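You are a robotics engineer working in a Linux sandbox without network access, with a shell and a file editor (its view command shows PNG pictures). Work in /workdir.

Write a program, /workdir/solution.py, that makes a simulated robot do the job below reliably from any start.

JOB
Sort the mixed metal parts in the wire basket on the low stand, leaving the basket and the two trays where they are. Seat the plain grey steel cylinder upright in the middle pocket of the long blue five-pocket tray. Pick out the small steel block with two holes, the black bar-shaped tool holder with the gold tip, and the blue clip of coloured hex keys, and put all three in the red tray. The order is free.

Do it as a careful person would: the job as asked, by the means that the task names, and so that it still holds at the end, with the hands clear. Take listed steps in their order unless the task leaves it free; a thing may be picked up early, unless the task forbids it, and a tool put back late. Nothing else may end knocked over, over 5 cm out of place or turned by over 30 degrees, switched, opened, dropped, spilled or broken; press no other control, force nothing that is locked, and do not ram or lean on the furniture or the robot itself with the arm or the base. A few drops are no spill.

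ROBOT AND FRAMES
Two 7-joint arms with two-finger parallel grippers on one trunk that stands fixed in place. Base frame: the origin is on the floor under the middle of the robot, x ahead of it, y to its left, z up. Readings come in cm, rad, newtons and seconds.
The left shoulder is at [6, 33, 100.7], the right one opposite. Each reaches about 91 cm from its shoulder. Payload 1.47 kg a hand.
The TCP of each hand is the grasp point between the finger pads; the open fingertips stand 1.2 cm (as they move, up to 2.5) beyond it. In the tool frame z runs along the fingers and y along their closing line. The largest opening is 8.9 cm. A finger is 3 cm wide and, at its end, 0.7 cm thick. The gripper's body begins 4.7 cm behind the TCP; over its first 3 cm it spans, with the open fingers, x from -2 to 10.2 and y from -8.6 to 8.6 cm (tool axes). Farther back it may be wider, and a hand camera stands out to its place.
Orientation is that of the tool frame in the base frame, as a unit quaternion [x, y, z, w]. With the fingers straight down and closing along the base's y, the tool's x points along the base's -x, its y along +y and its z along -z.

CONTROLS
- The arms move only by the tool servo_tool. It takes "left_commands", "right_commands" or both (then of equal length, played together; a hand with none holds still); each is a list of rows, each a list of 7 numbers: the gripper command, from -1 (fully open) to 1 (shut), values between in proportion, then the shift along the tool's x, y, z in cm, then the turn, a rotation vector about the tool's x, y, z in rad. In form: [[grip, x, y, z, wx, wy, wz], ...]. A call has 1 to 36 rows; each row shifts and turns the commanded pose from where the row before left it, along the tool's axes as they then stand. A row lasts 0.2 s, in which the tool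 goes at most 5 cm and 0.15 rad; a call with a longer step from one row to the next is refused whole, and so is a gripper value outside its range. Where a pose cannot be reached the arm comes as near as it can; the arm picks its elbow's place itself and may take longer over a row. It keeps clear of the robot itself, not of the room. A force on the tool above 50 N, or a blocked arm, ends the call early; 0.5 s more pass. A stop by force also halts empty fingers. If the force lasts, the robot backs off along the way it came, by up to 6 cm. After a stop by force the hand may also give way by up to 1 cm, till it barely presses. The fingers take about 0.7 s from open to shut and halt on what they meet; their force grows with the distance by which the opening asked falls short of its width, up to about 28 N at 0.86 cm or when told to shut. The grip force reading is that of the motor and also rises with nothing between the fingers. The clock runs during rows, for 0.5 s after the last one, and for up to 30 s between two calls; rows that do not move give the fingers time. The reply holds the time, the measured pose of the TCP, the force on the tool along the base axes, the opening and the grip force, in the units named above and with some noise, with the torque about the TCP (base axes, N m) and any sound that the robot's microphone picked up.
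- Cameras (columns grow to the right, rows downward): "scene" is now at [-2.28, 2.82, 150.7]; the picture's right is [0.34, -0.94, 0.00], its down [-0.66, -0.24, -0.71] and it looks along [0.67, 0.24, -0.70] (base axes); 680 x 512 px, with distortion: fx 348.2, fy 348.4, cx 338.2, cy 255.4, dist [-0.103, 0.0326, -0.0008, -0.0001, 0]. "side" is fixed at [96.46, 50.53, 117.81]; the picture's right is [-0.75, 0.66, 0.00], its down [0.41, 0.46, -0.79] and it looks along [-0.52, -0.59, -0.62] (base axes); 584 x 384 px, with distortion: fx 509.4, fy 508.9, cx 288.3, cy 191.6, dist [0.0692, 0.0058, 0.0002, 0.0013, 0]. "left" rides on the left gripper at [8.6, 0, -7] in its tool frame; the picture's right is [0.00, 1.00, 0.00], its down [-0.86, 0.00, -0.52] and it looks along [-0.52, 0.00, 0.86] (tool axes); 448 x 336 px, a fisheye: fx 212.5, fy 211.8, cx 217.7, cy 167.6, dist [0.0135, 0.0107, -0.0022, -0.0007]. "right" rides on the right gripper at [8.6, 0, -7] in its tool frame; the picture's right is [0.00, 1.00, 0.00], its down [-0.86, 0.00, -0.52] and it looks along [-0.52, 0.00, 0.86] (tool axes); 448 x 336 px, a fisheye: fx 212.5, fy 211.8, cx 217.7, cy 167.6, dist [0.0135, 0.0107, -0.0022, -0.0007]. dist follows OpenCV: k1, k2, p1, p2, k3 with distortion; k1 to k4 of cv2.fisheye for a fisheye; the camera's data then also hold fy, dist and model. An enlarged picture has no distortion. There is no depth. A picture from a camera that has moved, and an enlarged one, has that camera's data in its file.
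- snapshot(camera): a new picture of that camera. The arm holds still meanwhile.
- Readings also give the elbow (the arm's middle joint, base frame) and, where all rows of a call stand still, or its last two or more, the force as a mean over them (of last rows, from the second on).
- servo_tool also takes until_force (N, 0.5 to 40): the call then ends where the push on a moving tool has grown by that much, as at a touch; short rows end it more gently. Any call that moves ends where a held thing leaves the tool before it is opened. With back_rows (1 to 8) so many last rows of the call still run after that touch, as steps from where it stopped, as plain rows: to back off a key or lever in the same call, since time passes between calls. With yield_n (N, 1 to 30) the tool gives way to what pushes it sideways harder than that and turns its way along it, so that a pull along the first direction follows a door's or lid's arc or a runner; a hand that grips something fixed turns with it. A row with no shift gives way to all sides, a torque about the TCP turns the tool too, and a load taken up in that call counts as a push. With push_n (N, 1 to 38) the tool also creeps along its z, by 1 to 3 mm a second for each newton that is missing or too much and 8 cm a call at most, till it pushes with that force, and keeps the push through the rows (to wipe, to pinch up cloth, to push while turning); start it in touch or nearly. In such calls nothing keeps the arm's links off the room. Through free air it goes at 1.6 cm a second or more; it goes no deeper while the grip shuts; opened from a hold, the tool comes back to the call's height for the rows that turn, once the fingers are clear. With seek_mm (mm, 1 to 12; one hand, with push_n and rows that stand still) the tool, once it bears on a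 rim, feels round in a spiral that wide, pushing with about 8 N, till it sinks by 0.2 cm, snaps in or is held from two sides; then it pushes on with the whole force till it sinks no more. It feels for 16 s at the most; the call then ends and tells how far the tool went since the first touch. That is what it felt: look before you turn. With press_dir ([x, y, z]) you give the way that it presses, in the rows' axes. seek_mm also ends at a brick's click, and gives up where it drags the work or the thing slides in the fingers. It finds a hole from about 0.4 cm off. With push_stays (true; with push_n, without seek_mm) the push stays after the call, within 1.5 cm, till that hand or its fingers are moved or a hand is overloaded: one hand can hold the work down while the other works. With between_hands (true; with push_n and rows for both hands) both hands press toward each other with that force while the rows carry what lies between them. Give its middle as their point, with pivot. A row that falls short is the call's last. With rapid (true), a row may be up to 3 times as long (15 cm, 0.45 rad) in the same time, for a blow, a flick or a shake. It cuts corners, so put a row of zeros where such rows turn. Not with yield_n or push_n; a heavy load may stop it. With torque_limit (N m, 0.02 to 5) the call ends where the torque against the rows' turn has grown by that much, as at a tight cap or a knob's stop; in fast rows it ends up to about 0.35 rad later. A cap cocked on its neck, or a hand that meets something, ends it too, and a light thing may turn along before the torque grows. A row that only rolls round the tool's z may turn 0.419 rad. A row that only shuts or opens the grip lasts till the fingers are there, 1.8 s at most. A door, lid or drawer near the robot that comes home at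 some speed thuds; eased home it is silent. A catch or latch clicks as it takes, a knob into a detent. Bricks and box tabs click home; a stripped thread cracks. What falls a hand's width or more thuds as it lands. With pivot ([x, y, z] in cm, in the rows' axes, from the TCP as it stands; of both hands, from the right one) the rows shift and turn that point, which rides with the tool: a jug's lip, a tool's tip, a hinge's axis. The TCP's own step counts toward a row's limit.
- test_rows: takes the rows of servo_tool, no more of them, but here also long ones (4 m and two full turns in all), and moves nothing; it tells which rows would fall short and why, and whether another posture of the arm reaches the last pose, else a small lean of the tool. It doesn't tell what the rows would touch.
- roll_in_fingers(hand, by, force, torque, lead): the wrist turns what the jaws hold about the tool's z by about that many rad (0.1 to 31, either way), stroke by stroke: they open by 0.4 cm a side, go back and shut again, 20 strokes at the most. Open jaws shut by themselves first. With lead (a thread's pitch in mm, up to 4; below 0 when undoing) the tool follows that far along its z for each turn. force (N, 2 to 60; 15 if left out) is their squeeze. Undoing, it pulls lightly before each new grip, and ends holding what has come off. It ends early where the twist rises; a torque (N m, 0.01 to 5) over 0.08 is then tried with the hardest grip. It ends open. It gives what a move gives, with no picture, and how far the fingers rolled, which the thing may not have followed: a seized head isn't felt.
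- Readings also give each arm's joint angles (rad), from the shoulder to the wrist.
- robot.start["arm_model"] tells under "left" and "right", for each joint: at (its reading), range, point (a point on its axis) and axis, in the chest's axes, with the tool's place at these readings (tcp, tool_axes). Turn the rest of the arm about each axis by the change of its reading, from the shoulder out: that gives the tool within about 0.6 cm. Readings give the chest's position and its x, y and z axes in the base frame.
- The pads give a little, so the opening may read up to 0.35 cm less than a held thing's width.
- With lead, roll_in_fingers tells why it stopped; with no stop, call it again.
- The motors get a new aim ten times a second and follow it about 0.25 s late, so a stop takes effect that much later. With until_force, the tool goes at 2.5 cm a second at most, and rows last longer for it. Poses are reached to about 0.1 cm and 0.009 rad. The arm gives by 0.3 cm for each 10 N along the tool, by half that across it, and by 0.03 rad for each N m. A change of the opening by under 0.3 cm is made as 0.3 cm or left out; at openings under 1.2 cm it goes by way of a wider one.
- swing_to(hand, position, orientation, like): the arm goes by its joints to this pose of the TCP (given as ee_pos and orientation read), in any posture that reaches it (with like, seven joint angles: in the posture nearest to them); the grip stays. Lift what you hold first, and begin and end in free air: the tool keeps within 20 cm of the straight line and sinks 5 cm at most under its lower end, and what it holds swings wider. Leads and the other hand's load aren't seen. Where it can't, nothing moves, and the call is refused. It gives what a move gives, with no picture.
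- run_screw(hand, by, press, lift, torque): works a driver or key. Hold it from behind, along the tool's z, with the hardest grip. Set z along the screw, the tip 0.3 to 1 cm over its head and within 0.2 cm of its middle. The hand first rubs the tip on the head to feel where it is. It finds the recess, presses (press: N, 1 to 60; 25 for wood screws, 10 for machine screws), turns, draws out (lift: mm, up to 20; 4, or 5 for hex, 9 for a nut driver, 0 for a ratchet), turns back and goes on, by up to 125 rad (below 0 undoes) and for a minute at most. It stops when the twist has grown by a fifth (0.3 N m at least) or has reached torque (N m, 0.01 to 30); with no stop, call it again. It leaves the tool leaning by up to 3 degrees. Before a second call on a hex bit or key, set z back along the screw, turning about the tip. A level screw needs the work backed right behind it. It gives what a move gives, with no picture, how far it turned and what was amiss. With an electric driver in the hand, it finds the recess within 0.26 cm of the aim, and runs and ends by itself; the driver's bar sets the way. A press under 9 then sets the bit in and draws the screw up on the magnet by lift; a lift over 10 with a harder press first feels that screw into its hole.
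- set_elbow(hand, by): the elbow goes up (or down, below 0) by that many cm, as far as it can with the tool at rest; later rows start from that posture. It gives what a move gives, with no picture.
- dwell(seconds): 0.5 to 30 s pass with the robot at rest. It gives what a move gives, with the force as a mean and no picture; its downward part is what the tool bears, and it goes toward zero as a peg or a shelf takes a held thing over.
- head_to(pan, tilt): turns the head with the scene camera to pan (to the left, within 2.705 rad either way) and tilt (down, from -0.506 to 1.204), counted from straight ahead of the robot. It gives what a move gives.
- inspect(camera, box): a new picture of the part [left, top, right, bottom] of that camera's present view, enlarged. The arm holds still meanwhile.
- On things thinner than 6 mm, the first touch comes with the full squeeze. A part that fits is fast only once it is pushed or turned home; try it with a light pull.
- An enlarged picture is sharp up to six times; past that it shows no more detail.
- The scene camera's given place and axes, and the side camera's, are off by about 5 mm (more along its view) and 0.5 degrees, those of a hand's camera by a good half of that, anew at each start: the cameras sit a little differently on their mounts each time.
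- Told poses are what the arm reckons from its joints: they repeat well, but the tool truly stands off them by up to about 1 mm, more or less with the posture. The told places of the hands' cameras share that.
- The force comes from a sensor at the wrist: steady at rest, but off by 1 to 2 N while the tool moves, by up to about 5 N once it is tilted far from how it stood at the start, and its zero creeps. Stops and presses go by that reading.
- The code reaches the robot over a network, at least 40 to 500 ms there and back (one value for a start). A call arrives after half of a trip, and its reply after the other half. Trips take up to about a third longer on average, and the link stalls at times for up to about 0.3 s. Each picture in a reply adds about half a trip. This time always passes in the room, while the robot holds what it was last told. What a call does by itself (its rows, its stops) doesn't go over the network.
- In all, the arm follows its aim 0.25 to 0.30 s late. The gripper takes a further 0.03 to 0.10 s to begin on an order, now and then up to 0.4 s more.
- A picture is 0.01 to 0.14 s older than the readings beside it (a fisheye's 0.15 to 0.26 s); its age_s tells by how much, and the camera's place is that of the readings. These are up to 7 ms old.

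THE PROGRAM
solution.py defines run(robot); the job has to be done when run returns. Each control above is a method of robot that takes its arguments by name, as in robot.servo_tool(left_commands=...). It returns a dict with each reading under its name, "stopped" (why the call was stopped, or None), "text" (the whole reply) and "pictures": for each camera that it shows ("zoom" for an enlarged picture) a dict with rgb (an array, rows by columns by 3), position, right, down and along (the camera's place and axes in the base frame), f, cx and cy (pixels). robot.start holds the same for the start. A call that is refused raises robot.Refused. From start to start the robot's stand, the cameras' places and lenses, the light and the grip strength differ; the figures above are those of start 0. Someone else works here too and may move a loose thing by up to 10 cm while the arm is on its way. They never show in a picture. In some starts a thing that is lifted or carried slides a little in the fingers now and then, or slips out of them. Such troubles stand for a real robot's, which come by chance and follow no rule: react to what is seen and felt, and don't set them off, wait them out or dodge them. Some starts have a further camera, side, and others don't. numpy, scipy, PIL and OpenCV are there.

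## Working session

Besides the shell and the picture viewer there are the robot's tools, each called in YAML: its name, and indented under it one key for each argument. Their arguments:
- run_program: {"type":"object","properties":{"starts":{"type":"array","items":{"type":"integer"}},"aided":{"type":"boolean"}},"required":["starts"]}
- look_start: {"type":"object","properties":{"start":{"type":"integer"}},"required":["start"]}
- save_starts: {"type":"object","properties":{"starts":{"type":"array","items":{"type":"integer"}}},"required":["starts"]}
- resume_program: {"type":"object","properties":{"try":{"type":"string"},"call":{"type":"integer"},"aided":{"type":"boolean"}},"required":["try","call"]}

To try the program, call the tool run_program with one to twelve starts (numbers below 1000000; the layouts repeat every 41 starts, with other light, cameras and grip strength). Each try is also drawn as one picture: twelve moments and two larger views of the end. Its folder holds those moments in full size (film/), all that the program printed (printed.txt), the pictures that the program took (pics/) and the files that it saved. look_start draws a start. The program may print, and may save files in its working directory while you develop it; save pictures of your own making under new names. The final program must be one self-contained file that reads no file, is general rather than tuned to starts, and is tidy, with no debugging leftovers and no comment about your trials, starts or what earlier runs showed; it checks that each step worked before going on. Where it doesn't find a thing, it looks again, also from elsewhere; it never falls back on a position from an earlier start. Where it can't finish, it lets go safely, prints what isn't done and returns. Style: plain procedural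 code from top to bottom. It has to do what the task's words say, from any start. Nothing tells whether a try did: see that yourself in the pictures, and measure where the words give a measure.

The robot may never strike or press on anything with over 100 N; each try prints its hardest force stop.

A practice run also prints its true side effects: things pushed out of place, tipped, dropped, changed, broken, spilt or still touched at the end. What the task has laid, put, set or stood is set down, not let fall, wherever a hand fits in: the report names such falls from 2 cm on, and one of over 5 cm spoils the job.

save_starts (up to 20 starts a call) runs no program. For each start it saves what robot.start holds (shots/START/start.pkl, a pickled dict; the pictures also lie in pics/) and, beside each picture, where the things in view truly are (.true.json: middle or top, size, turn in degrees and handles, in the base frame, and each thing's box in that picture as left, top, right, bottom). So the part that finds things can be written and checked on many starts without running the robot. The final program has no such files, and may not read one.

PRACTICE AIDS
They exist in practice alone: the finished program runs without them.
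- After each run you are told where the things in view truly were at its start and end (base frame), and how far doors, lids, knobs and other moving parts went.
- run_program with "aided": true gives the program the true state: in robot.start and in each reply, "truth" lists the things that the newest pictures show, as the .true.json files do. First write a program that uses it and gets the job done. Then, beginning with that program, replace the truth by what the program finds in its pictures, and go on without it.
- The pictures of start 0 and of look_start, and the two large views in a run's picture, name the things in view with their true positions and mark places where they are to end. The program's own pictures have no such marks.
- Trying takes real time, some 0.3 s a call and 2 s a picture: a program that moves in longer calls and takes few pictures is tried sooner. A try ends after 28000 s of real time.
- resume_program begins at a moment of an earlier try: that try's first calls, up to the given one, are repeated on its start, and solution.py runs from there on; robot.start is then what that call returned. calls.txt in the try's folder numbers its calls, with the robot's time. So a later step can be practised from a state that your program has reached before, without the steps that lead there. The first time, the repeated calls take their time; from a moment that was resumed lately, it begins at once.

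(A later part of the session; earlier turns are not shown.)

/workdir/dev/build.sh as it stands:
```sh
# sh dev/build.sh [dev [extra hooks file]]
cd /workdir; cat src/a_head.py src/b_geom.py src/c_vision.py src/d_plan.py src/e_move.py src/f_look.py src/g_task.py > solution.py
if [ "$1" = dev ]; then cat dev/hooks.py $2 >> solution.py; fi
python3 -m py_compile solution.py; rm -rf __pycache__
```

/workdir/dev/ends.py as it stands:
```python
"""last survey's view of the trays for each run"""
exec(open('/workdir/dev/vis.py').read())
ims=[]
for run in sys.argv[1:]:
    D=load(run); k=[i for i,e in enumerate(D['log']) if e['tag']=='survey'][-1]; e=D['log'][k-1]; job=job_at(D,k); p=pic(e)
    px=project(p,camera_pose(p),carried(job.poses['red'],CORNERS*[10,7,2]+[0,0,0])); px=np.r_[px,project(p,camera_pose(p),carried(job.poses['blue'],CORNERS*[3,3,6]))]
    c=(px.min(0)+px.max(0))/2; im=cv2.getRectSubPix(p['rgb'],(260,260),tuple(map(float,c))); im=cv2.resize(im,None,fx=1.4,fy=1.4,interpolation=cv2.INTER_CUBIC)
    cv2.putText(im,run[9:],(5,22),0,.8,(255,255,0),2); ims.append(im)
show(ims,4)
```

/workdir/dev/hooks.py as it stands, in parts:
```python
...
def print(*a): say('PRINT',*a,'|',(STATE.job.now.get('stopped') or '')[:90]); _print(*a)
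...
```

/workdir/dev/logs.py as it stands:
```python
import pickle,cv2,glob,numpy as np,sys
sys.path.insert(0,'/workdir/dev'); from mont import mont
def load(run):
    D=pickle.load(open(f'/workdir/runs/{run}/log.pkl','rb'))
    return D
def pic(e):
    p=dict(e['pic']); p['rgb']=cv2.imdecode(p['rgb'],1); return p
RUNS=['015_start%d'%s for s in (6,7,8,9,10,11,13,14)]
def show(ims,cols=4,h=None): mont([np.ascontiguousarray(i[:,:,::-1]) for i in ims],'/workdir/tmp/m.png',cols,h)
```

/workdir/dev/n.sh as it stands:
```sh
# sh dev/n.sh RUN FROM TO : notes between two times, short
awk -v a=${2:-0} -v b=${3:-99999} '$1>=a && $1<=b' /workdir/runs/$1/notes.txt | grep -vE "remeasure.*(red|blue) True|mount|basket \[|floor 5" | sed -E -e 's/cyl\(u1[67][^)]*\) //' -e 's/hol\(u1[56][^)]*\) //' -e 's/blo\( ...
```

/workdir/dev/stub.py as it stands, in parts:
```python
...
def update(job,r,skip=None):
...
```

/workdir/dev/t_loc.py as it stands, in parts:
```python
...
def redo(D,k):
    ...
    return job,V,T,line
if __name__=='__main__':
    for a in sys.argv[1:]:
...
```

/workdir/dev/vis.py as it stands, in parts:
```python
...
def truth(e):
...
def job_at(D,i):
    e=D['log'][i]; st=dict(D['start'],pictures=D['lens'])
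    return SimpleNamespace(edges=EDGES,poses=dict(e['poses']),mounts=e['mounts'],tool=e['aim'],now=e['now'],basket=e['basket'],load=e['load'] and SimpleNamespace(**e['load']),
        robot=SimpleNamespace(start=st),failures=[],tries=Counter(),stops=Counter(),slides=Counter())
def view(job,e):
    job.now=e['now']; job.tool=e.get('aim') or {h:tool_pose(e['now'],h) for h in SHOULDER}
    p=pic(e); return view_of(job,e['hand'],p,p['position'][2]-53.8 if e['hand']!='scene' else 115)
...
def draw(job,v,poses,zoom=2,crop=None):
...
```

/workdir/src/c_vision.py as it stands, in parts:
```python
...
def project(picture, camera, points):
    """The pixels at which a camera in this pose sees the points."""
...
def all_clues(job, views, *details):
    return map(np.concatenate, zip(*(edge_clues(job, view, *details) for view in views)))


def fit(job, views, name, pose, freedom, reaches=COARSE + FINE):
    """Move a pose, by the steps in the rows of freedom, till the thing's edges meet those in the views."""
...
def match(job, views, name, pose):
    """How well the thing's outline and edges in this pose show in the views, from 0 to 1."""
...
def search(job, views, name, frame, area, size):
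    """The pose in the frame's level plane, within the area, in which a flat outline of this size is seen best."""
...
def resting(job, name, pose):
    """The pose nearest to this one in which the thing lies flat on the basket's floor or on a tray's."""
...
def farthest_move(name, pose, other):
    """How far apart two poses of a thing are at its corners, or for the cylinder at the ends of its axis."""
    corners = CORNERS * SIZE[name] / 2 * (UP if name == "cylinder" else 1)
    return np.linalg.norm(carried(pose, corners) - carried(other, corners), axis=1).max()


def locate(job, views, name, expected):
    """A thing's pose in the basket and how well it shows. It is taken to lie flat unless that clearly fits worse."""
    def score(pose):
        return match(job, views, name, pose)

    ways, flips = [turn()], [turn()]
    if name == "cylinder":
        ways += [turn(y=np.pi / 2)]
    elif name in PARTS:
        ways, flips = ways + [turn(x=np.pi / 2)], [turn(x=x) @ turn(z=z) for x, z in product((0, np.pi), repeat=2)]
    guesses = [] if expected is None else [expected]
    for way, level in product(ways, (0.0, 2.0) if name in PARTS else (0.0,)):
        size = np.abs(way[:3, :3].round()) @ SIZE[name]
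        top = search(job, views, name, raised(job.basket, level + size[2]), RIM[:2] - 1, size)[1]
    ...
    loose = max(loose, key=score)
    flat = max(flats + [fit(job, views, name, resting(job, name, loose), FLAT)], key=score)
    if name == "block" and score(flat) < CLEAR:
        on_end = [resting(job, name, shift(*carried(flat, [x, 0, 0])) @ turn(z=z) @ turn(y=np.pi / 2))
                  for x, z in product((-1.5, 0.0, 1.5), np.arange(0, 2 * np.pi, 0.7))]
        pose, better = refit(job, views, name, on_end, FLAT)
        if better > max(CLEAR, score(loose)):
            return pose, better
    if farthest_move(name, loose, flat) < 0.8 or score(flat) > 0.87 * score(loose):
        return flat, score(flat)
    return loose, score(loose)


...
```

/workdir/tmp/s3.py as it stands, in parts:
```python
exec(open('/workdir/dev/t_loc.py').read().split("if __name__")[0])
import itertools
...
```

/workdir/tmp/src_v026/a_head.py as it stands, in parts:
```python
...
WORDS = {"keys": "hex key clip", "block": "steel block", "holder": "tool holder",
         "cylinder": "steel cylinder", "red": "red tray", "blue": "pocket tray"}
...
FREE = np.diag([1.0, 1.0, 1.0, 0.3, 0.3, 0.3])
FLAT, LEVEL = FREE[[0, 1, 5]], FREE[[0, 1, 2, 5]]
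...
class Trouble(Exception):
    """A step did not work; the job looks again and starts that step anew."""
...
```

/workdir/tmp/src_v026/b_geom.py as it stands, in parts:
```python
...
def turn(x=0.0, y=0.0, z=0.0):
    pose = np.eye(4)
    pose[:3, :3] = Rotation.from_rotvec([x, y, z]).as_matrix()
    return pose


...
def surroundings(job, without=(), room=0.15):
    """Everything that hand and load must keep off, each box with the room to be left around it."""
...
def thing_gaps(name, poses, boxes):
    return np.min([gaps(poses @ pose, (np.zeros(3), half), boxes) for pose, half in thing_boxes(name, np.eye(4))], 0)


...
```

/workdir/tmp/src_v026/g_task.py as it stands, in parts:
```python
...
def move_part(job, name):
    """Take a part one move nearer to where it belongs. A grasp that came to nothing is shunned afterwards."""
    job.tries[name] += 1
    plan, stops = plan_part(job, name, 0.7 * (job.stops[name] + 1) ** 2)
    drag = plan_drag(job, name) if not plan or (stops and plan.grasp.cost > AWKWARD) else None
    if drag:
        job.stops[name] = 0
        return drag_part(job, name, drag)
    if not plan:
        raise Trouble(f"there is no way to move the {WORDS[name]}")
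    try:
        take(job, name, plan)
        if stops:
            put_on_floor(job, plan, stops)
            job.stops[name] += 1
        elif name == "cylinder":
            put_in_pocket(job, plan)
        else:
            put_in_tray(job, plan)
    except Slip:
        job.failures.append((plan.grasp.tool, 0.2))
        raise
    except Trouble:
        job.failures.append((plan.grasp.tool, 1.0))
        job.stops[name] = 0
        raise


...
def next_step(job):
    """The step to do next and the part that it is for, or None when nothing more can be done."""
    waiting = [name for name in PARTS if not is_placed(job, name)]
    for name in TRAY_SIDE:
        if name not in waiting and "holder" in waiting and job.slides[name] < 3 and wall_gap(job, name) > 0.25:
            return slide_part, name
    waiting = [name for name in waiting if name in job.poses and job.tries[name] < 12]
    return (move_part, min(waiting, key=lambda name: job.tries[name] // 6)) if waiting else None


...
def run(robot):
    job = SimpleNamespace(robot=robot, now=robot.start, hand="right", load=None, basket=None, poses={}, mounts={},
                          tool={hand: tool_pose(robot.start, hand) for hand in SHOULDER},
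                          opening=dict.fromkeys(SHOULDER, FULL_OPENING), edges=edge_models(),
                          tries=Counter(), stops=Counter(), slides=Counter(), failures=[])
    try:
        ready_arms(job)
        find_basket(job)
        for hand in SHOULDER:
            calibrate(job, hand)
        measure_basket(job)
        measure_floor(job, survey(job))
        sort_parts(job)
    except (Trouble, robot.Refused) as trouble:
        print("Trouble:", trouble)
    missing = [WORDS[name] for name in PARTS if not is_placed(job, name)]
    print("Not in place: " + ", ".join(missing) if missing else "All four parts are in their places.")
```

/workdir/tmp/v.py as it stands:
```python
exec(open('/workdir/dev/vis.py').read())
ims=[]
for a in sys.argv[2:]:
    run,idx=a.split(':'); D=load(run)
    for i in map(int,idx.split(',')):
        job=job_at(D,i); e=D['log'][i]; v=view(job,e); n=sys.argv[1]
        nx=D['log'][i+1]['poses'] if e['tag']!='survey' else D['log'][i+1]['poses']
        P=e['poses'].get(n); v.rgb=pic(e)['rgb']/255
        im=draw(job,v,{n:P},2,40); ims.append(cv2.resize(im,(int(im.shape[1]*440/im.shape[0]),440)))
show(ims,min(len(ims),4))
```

```bash
cd /workdir && export OMP_NUM_THREADS=1 && sh dev/n.sh 027_start42 170 9000 | cut -c1-190; python3 dev/ends.py 027_start42 027_start43
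```

```text
 171.1 load #25 keys shift 0.01 swing 0 e0.05
 174.4 SABOTAGE keys (u3.6 v5.6 z8.7 az-157 t-0)
 176.0 PRINT Trouble: let go on purpose | 
 195.8 blu(u-1.0 v0.4 az44) red(u-10.8 v0.4 az45) key(u4.4 v4.7 z1.4 az-131 t0) 
 195.8 PLAN keys None
 195.8 DRAG keys left (u3.3 v5.2 z5.7 az-45 t27) [ 2.6 -1.51 0. ]
 226.1 remeasure #30 keys True 0.43 **[-0.94 -1.11 -0.07] a1 t0/0
 232.5 lower -0.14
 254.0 blu(u-1.0 v0.3 az44) red(u-10.8 v0.4 az45) key(u6.8 v3.3 z1.4 az-137 t-0) 
 254.0 PLAN keys right final cost -0.16 pick (u7.0 v-1.3 z3.7 az43 t35) place (u-10.5 v-1.7 z4.1 az45 t35) drop 0.0 3s
 277.6 remeasure #35 keys True 0.66 **[-1.05 -1. -0.07] a0 t0/0
 284.9 load #36 keys shift 0.04 swing 0 e0.02
 296.3 load #38 keys shift 0.05 swing 0 e0.07
 296.3 aim cost -1.20 of 1.46 (u-10.3 v-1.8 z4.1 az45 t35) drop 0.0
 304.6 lower 0.06
 318.4 survey #42 views 4 | blo 0.57 **[-0.07 0.11 0.59] a-0 t8/0
 318.4 blu(u-1.0 v0.3 az44) red(u-10.8 v0.4 az45) key[2.6 0.5 1.4]0 
 318.4 SLIDE keys ('right', '(u-9.2 v-0.8 z3.6 az45 t35)', '6.7>3.9')
 338.8 remeasure #43 keys True 0.72 **[ 1.28 1.34 -0.07] a1 t0/0
 361.4 survey #47 views 4 | blo 0.56 **[-0.01 0.04 0.5 ] a-0 t8/0
 361.4 blu(u-1.0 v0.3 az44) red(u-10.8 v0.4 az45) key[2.7 2.4 1.4]0 
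 361.4 PLAN block right relay cost 0.56 pick (u6.8 v-8.2 z3.9 az45 t-4) place (u7.0 v-4.7 z3.3 az45 t-0) drop 0.0 3s
 383.2 remeasure #48 block True 0.51 **[-0.82 -0.98 0.63] a3 t8/0
 391.1 PRINT Trouble: the fingers did not close on the steel block as they should | 
 411.9 blu(u-1.0 v0.3 az44) red(u-10.8 v0.4 az45) key[2.7 2.4 1.4]0 blo(u7.6 v-7.8 z0.9 az44 t-0)
 411.9 PLAN block right relay cost 0.65 pick (u7.5 v-7.2 z3.3 az44 t-0) place (u7.0 v-3.9 z3.3 az45 t0) drop 0.0 3s
 433.9 remeasure #53 block True 0.42 **[-1.85 -1.79 -0.07] a2 t0/0
 441.0 load #54 block shift 0.04 swing 0 e0.07
 446.0 load #55 block shift 0.00 swing 0 e0.09
 446.0 aim cost 0.10 of inf (u7.0 v-3.9 z3.4 az45 t0) drop 0.0
 454.4 lower 0.02
 468.7 blu(u-1.0 v0.4 az44) red(u-10.8 v0.5 az45) key[2.7 2.4 1.4]0 blo(u7.0 v-4.3 z0.9 az44 t0)
 468.7 PLAN block right final cost 0.06 pick (u7.1 v-5.3 z3.2 az44 t19) place (u-11.7 v-5.5 z3.6 az40 t19) drop 0.0 1s
 489.1 remeasure #60 block True 0.42 **[ 1.49 1.55 -0.07] a0 t0/0
 496.0 load #61 block shift 0.01 swing 0 e0.04
 496.0 STOP stopped in row 3 (right hand): the held thing left the tool; the commanded pose is now the measured one
 498.6 PRINT Trouble: the steel block has slipped from the fingers
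 518.8 blu(u-1.0 v0.3 az44) red(u-10.8 v0.4 az45) key[2.7 2.4 1.4]0 blo(u8.0 v-6.6 z0.9 az67 t0)
 518.8 PLAN block right final cost 0.96 pick (u7.9 v-6.8 z3.2 az67 t19) place (u-11.8 v-4.8 z3.6 az40 t19) drop 0.0 2s
 542.5 remeasure #66 block True 0.48 **[-0.92 -1.85 -0.07] a-1 t0/0
 549.7 load #67 block shift 0.01 swing 0 e0.02
 552.3 STOP stopped in row 6 (right hand): the held thing left the tool; the commanded pose is now the measured one
 558.3 PRINT Trouble: the steel block has slipped from the fingers
 600.4 survey #75 views 8 | blo 0.47 **[-0.02 0.07 -0.07] a-72 t0/90
 600.4 blu(u0.1 v0.5 az40) red(u-11.7 v0.7 az51) key[2.7 2.3 1.4]0 blo(u-6.4 v-5.4 z1.3 az61 t0)
 600.4 PLAN block right relay cost 3.41 pick (u-4.9 v-5.8 z2.9 az-29 t23) place (u8.5 v-3.0 z2.9 az-45 t23) drop 0.0 3s
 600.4 DRAG block right (u-6.0 v-4.4 z5.5 az75 t19) [-0.01 -3. 0. ]
 633.2 remeasure #76 block True 0.27 **[ 1.86 3.66 -0.07] a-68 t0/90
 639.1 lower -0.03
 675.3 survey #84 views 8 | blo 0.50 **[ 0.02 0.08 -0.07] a-68 t0/90
 675.3 blu(u0.1 v0.6 az40) red(u-11.7 v0.7 az51) key[2.7 2.3 1.4]0 blo(u-6.5 v-8.3 z1.3 az61 t-0)
 675.3 PLAN block right relay cost 1.94 pick (u-7.1 v-10.4 z3.4 az61 t-0) place (u7.0 v-5.2 z3.4 az45 t0) drop 0.0 3s
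 708.4 remeasure #85 block True 0.52 **[-0.66 -1.15 -0.07] a-67 t0/90
 715.3 load #86 block shift 0.02 swing 0 **[-0.06 0.03 -0.07] a-46 t0/90
 726.6 load #87 block shift 0.03 swing 0 **[-0.02 0. 0.32] a89 t0/90
 726.6 aim cost 0.45 of inf (u7.0 v-5.1 z3.3 az45 t0) drop 0.0
 732.5 lower 0.68
 746.5 survey #91 views 4 | blo 0.56 **[-0.01 0.11 -0.07] a78 t0/90
 746.5 blu(u0.1 v0.6 az40) red(u-11.7 v0.8 az51) key[2.7 2.3 1.4]0 blo(u7.0 v-2.8 z1.3 az44 t0)
 746.5 PLAN holder right final cost 1.00 pick (u16.1 v-4.8 z3.3 az45 t27) place (u-12.8 v-4.7 z3.7 az43 t27) drop 0.0 6s
 771.6 remeasure #92 holder True 0.68 **[-0.66 -0.64 -0.12] a0 t0/0
 779.0 load #93 holder shift 0.06 swing 0 e0.07
 786.2 remeasure #95 keys True 0.51 **[-1.03 -1.29 -0.07] a-0 t0/0
 786.2 load #95 holder shift 0.15 swing 0 e0.10
 786.2 aim cost -0.57 of 2.02 (u-13.0 v-4.6 z3.7 az47 t27) drop 0.0
 795.2 lower 0.30
 809.0 survey #99 views 4 | blo 0.56 **[ 0. 0.11 -0.07] a-51 t0/90
 809.0 blu(u0.2 v0.6 az40) red(u-11.6 v0.8 az51) key[2.7 2.3 1.4]0 hol[-1.7 -0.9 1. ]0 blo(u7.0 v-2.8 z1.3 az44 t-0)
 809.0 PLAN cylinder right final cost 0.65 pick (u17.2 v7.9 z5.2 az45 t31) place (u0.2 v0.6 z5.6 az46 t31) drop 0.0 2s
 832.4 remeasure #100 cylinder True 0.12 **[ 1.26 -1.01 -0.07] a0 t0/0
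 840.4 load #101 cylinder shift 0.01 swing 0 e0.00
 853.5 load #103 cylinder shift 0.03 swing 0 e0.02
 853.5 aim cost 0.00 of 3.00 (u0.1 v0.5 z5.6 az46 t31) drop 0.0
 859.7 lower 0.06
 873.7 survey #107 views 4 | blo 0.53 **[-0. 0.06 -0.07] a1 t0/90
 873.7 blu(u0.1 v0.6 az40) red(u-11.7 v0.7 az51) cyl(u0.1 v0.6 z3.4 az-45 t0) key[2.6 2.3 1.4]0 hol[-1.7 -0.9 1. ]0 blo(u6.9 v-2.9 z1.3 az46 t-0)
 873.7 PLAN block right final cost 6.58 pick (u6.9 v-3.5 z3.8 az46 t27) place (u-13.6 v-4.7 z6.2 az46 t27) drop 0.0 3s
 900.3 remeasure #108 block True 0.59 **[-0.26 -0.23 -0.07] a1 t0/90
 907.1 load #109 block shift 0.06 swing 0 **[-0.04 -0.13 -0.03] a-25 t0/90
 920.5 remeasure #111 keys True 0.55 **[-1.17 -1.55 -0.07] a-0 t0/0
 920.5 remeasure #111 holder True 0.47 **[-0.63 -0.69 -0.12] a0 t0/0
 920.5 load #111 block shift 0.10 swing 0 **[-0.1 -0.02 -0.06] a-42 t0/90
 920.5 aim cost 6.09 of 8.64 (u-13.7 v-4.7 z6.2 az46 t27) drop 0.0
 928.6 lower 0.02
 942.4 survey #115 views 4 | hol 0.50 **[ 0.19 0.19 -0.53] a1 t15/0 | blo 0.71 **[ 0.09 -0.1 0.03] a4 t9/90
 942.4 blu(u0.1 v0.5 az40) red(u-11.7 v0.7 az51) cyl(u0.1 v0.5 z3.4 az-45 t0) key[2.6 2.3 1.4]0 hol[-1.6 -0.9 0.5]10 blo[-4.9 -1.8 3.4]-2
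 961.2 PRINT All four parts are in their places. | 
```

View /workdir/tmp/m.png

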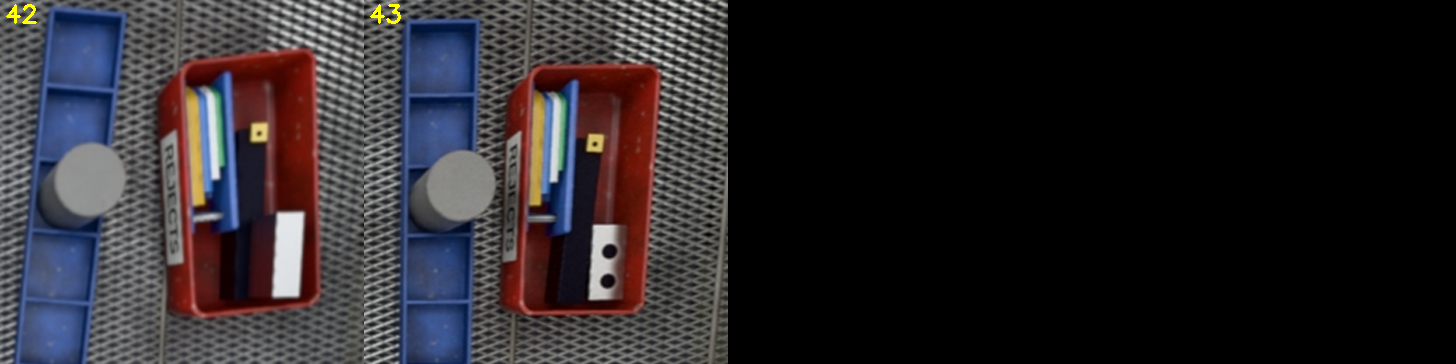

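```bash
cd /workdir && export OMP_NUM_THREADS=1 && for r in runs/02[1237]_*; do echo -n "$(basename $r): "; grep survey $r/notes.txt | grep -oE "(blo|hol|key|cyl|red|blu) [0-9.]+ \*\*\[[^]]*\] a[-0-9]+ t[0-9]+/[0-9]+" | awk '{split($NF,a,"[t/]"); d=a[2]-a[3]; if (a[3]>45) d=a[2]-(a[3]-90); if(a[3]>135) d=a[2]; if (d>3||d<-3) print}' | sed -E 's/ \*\*\[ ?/ [/' | head -4 | tr '\n' ';'; echo; done | cut -c1-260; python3 tmp/v.py block 027_start42:44,45,46,47,48
```

```text
021_start25: blo 0.70 [-0.03  0.15  0.29] a1 t6/0;hol 0.48 [-0.35  0.22  0.43] a-46 t8/90;cyl 0.65 [-0.07  0.05  0.35] a0 t4/90;
021_start26: 
021_start27: blo 0.73 [0.2  -0.07  0.11] a-67 t10/90;blo 0.70 [0.25 -0.08 -0.08] a-25 t12/90;blo 0.70 [0.24 -0.13 -0.09] a7 t11/90;blo 0.70 [0.27 -0.17 -0.16] a7 t12/90;
021_start28: key 0.61 [-0.07  0.2   0.1 ] a-1 t6/0;blo 0.46 [1.27  1.15 -1.26] a-1 t0/31;blo 0.46 [1.28  1.18 -1.26] a-0 t0/31;blo 0.45 [1.27  1.15 -1.26] a-1 t0/31;
022_start29: hol 0.63 [-0.1   0.24  0.05] a-3 t13/23;hol 0.63 [-0.08  0.19  0.  ] a-3 t14/23;
022_start30: 
022_start31: blo 0.53 [-0.09 -0.02  0.53] a-1 t5/0;
022_start32: hol 0.65 [0.02 -0.13  0.3 ] a65 t13/95;
022_start33: 
022_start34: 
022_start35: 
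022_start36: 
022_start37: 
022_start38: hol 0.58 [0.36 -0.3   0.07] a3 t11/90;
022_start39: 
022_start40: 
023_start41: blo 0.60 [-0.06  0.1   0.55] a0 t9/0;
023_start42: blo 0.55 [-0.01  0.06  0.47] a-0 t7/0;blo 0.57 [-0.01  0.03  0.55] a-0 t9/0;blo 0.56 [0.   0.03 0.57] a0 t7/0;blo 0.57 [-0.06  0.1   0.53] a-0 t22/0;
023_start43: blo 0.37 [-1.18  0.72  0.54] a56 t24/90;blo 0.33 [-1.43  0.4  -1.06] a67 t14/90;cyl 0.55 [0.09 0.09 0.01] a0 t4/90;cyl 0.58 [0.12 0.1  0.01] a0 t4/90;
023_start44: 
023_start47: 
023_start51: blo 0.69 [0.05 -0.05  0.44] a-0 t4/180;
027_start42: blo 0.55 [-0.    0.05  0.49] a-0 t6/0;blo 0.57 [0.01 0.09 0.5 ] a-0 t7/0;blo 0.57 [-0.07  0.11  0.59] a-0 t8/0;blo 0.56 [-0.01  0.04  0.5 ] a-0 t8/0;
027_start43: 
```

View /workdir/tmp/m.png

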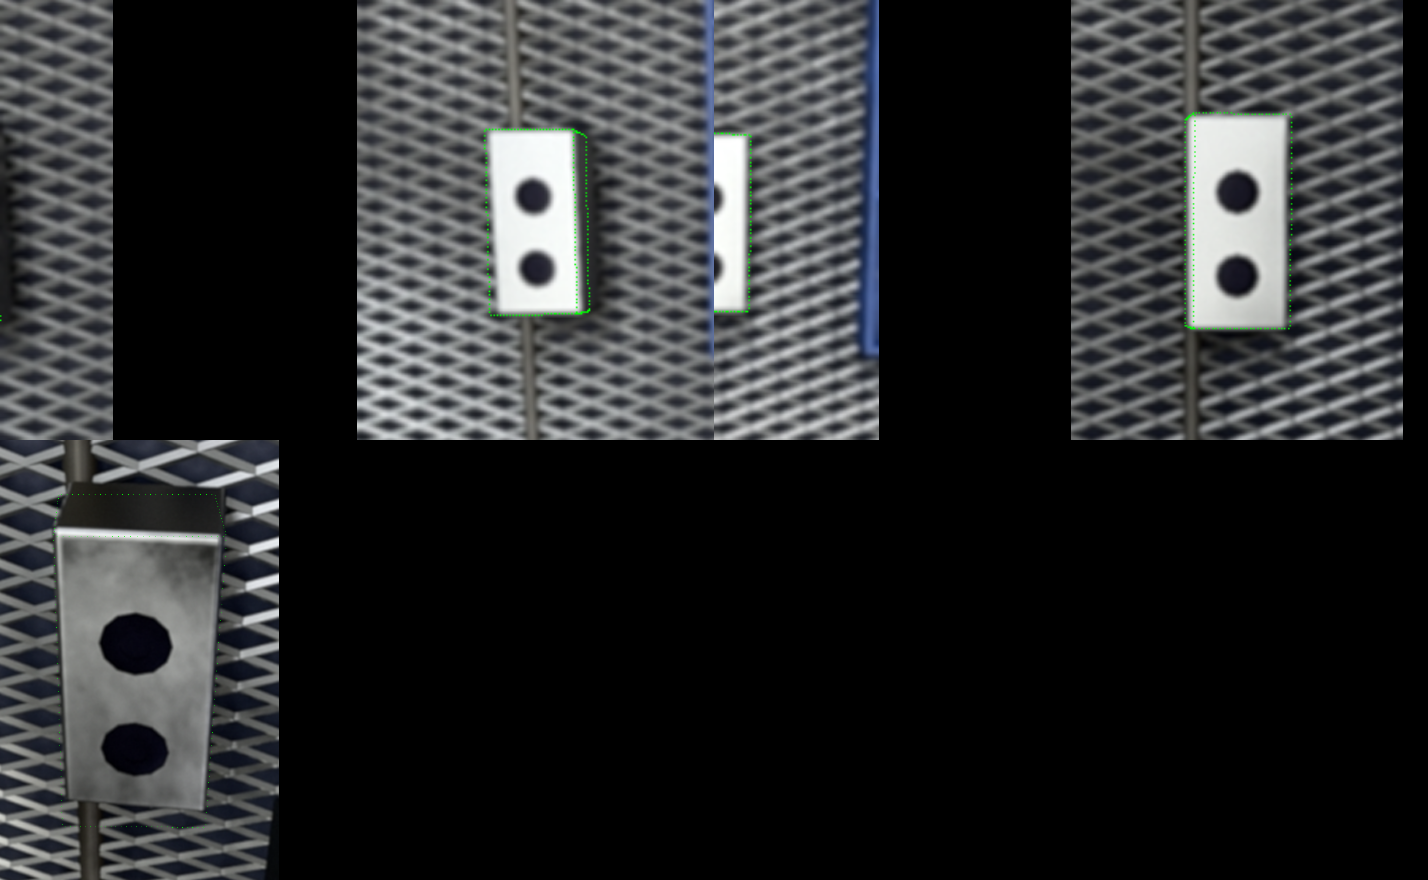

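```bash
cd /workdir && export OMP_NUM_THREADS=1 && cat > tmp/s4.py <<'E'
exec(open('/workdir/dev/vis.py').read())
ims=[]
for run,k in (('027_start42',47),('023_start41',12),('022_start31',12),('022_start30',12),('022_start33',12)):
    D=load(run); job=job_at(D,k); E=D['log'][k-3:k+1]; V=[view(job,e) for e in E]; T={}
    for e in E: T.update(truth(e)[0])
    job.poses={n:P for n,P in T.items() if n!='block'}
    out=[]
    for x,z in product((0,np.pi),repeat=2):
        P=fit(job,V,'block',resting(job,'block',T['block'])@turn(x=x)@turn(z=z),FLAT); L=fit(job,V,'block',P,FREE)
        parts=[]
        for fine in (False,True):
            change,_,lengths,totals=all_clues(job,V,'block',P,np.linspace(-1,1,41)*(0.7 if fine else 1),fine)
            parts.append(change[:,20]@lengths/(0.7*lengths.sum()+0.3*totals.sum()+2))
        out.append('%.2f (%.2f %.2f) loose %.2f dz%.2f'%(match(job,V,'block',P),*parts,match(job,V,'block',L),(L-P)[2,3]))
    print(run,' | '.join(out))
    P=fit(job,V,'block',resting(job,'block',T['block']),FLAT)
    for v in V:
        px=project(v.picture,v.pose,P[:3,3])
        if 40<px.min() and px[0]<v.rgb.shape[1]-40 and px[1]<v.rgb.shape[0]-40 and len(ims)<6 and run in('027_start42','022_start30'):
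            im=draw(job,v,{'block':P},4,25); ims.append(cv2.resize(im,(int(im.shape[1]*400/im.shape[0]),400)))
            w=SimpleNamespace(**vars(v)); w.rgb=v.maps[...,[3,4,4]]; im=draw(job,w,{'block':P},4,25); ims.append(cv2.resize(im,(int(im.shape[1]*400/im.shape[0]),400)))
show(ims,len(ims))
E
python3 tmp/s4.py
```

```text
027_start42 0.48 (0.30 0.78) loose 0.51 dz0.34 | 0.36 (0.21 0.62) loose 0.42 dz0.49 | 0.45 (0.27 0.76) loose 0.56 dz0.53 | 0.45 (0.27 0.76) loose 0.56 dz0.53
023_start41 0.53 (0.34 0.84) loose 0.57 dz0.38 | 0.38 (0.23 0.66) loose 0.47 dz0.63 | 0.48 (0.29 0.80) loose 0.60 dz0.62 | 0.48 (0.29 0.80) loose 0.60 dz0.62
022_start31 0.45 (0.27 0.77) loose 0.51 dz0.57 | 0.34 (0.19 0.62) loose 0.40 dz0.69 | 0.44 (0.25 0.76) loose 0.53 dz0.67 | 0.44 (0.25 0.76) loose 0.53 dz0.67
022_start30 0.64 (0.46 0.91) loose 0.66 dz0.36 | 0.47 (0.30 0.74) loose 0.47 dz0.59 | 0.59 (0.38 0.89) loose 0.60 dz0.50 | 0.59 (0.38 0.89) loose 0.60 dz0.50
022_start33 0.62 (0.42 0.91) loose 0.61 dz0.50 | 0.46 (0.29 0.73) loose 0.47 dz0.57 | 0.58 (0.38 0.89) loose 0.60 dz0.64 | 0.58 (0.38 0.89) loose 0.60 dz0.64
```

View /workdir/tmp/m.png

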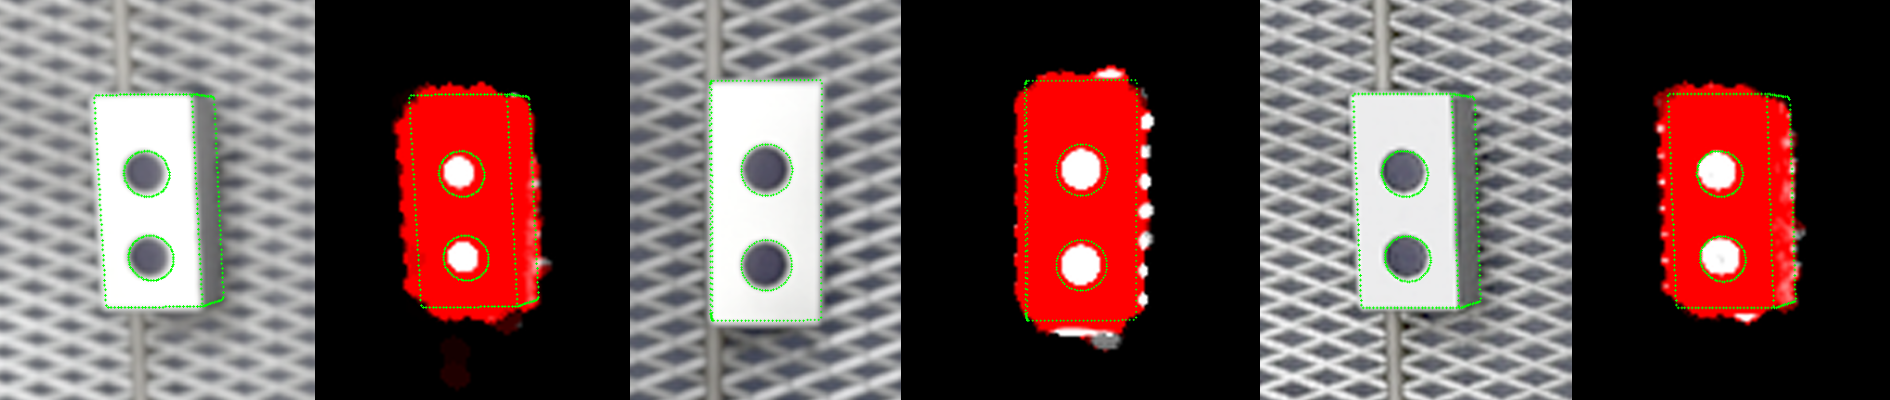

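```bash
cd /workdir && export OMP_NUM_THREADS=1 && python3 - <<'E'
p='src/c_vision.py'; s=open(p).read()
old='''    if farthest_move(name, loose, flat) < 0.8 or score(flat) > 0.87 * score(loose):
'''
new='''    propped = thing_gaps(name, loose[None], surroundings(job, without=[name], room=0.8)[1:]).min() < 0
    if farthest_move(name, loose, flat) < 0.8 or score(flat) > (0.87 if propped else 0.72) * score(loose):
'''
assert old in s; s=s.replace(old,new)
old='''    """A thing's pose in the basket and how well it shows. It is taken to lie flat unless that clearly fits worse."""
'''
new='''    """A thing's pose in the basket and how well it shows.

    It is taken to lie flat unless that fits clearly worse, and much worse if nothing is near that could prop it up.
    """
'''
assert old in s; s=s.replace(old,new); open(p,'w').write(s)

p='src/g_task.py'; s=open(p).read()
old='''    if not plan:
        raise Trouble(f"there is no way to move the {WORDS[name]}")
'''
new='''    if not plan:
        job.setbacks[name] += 1
        raise Trouble(f"there is no way to move the {WORDS[name]}")
'''
assert old in s; s=s.replace(old,new)
old='''        job.failures.append((plan.grasp.tool, 1.0))
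'''
new='''        job.failures.append((plan.grasp.tool, 1.0))
        job.setbacks[name] += 1
'''
assert old in s; s=s.replace(old,new)
old='''    waiting = [name for name in waiting if name in job.poses and job.tries[name] < 12]
    return (move_part, min(waiting, key=lambda name: job.tries[name] // 6)) if waiting else None
'''
new='''    waiting = [name for name in waiting if name in job.poses and job.tries[name] < 14 and job.setbacks[name] < 8]
    return (move_part, min(waiting, key=lambda name: job.setbacks[name] // 4)) if waiting else None
'''
assert old in s; s=s.replace(old,new)
old='tries=Counter(), stops=Counter(), slides=Counter(), failures=[])'
new='tries=Counter(), setbacks=Counter(), stops=Counter(), slides=Counter(), failures=[])'
assert old in s; s=s.replace(old,new); open(p,'w').write(s)
E
sed -i 's/failures=\[\],tries=Counter()/failures=[],setbacks=Counter(),tries=Counter()/' dev/vis.py
cat > tmp/s5.py <<'E'
exec(open('/workdir/dev/t_loc.py').read().split("if __name__")[0])
import re,glob,os
todo=[]
for r in sorted(glob.glob('/workdir/runs/02[12367]_*')):
    n=0; seen=set()
    for l in open(r+'/notes.txt'):
        m=re.search(r'survey #(\d+) views 4 ',l)
        if not m: continue
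        key=tuple((a,int(b)//6,int(c)//6) for a,b,c in re.findall(r'(\w{3}) [\d.]+ \*\*\[[^]]*\] a[-\d]+ t(\d+)/(\d+)',l) if int(b)>=3 or 3<int(c)%90<87)
        if key and key not in seen and n<4: seen.add(key); todo.append((os.path.basename(r),int(m[1]))); n+=1
part=int(sys.argv[1]); print(len(todo))
for run,k in todo[part::2]:
    D=load(run); job,V,T,line=redo(D,k); print(run,k,re.sub(r' \| \w{3} [\d.]+(?= \||$)','',line),flush=True)
E
(python3 tmp/s5.py 0 > tmp/o1.txt 2>&1 &) ; time python3 tmp/s5.py 1 > tmp/o2.txt 2>&1; sleep 10; cat tmp/o1.txt tmp/o2.txt | sort | sed 's/  */ /g' | cut -c1-200
```

```text
021_start25 112 
021_start25 66 | blo 0.70 **[-0.03 0.15 0.29] a1 t6/0
021_start25 91 | hol 0.48 **[-0.35 0.22 0.43] a-46 t8/90
021_start26 108 | cyl 0.63 **[ 0.08 -0.34 0.73] a0 t17/20 | hol 0.68 **[-0.17 -0.16 0.19] a24 t0/90
021_start27 108 | blo 0.70 **[ 0.25 -0.08 -0.08] a-25 t12/90
021_start27 118 | blo 0.70 **[ 0.27 -0.17 -0.16] a7 t12/90
021_start27 126 | blo 0.61 **[ 0.01 -0.04 -0.03] a6 t0/90
021_start27 81 | blo 0.74 **[ 0.21 -0.07 0.09] a-67 t10/90
021_start28 109 | blo 0.53 **[0.85 0.94 0.58] a-1 t9/31
021_start28 115 | blo 0.46 **[ 1.34 1.15 -1.26] a-1 t0/30
021_start28 29 | key 0.60 **[-0.11 0.18 0.12] a-1 t6/0
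021_start28 55 | blo 0.46 **[ 1.27 1.15 -1.26] a-1 t0/31
022_start29 88 | hol 0.63 **[-0.1 0.23 0.06] a-3 t13/23
022_start31 12 
022_start32 80 | hol 0.65 **[ 0.02 -0.13 0.3 ] a65 t13/95
022_start38 96 
023_start41 29 | key 0.55 **[ 0.11 0.16 -0. ] a-0 t0/180
023_start42 16 
023_start42 62 
023_start51 66 | blo 0.58 **[ 0.04 -0.01 0.02] a-0 t0/180
026_start42 12 
026_start43 333 | cyl 0.69 **[-0.03 0.04 0.22] a0 t15/73
026_start43 347 | cyl 0.69 **[-0.02 0.03 0.23] a0 t15/73
026_start43 71 
026_start43 90 
027_start42 12 
27
27
real	2m25.535s
user	2m20.974s
sys	0m0.988s
```

```bash
cd /workdir && sh dev/build.sh dev && cp -r src tmp/src_v028
```

```text
(no output)
```

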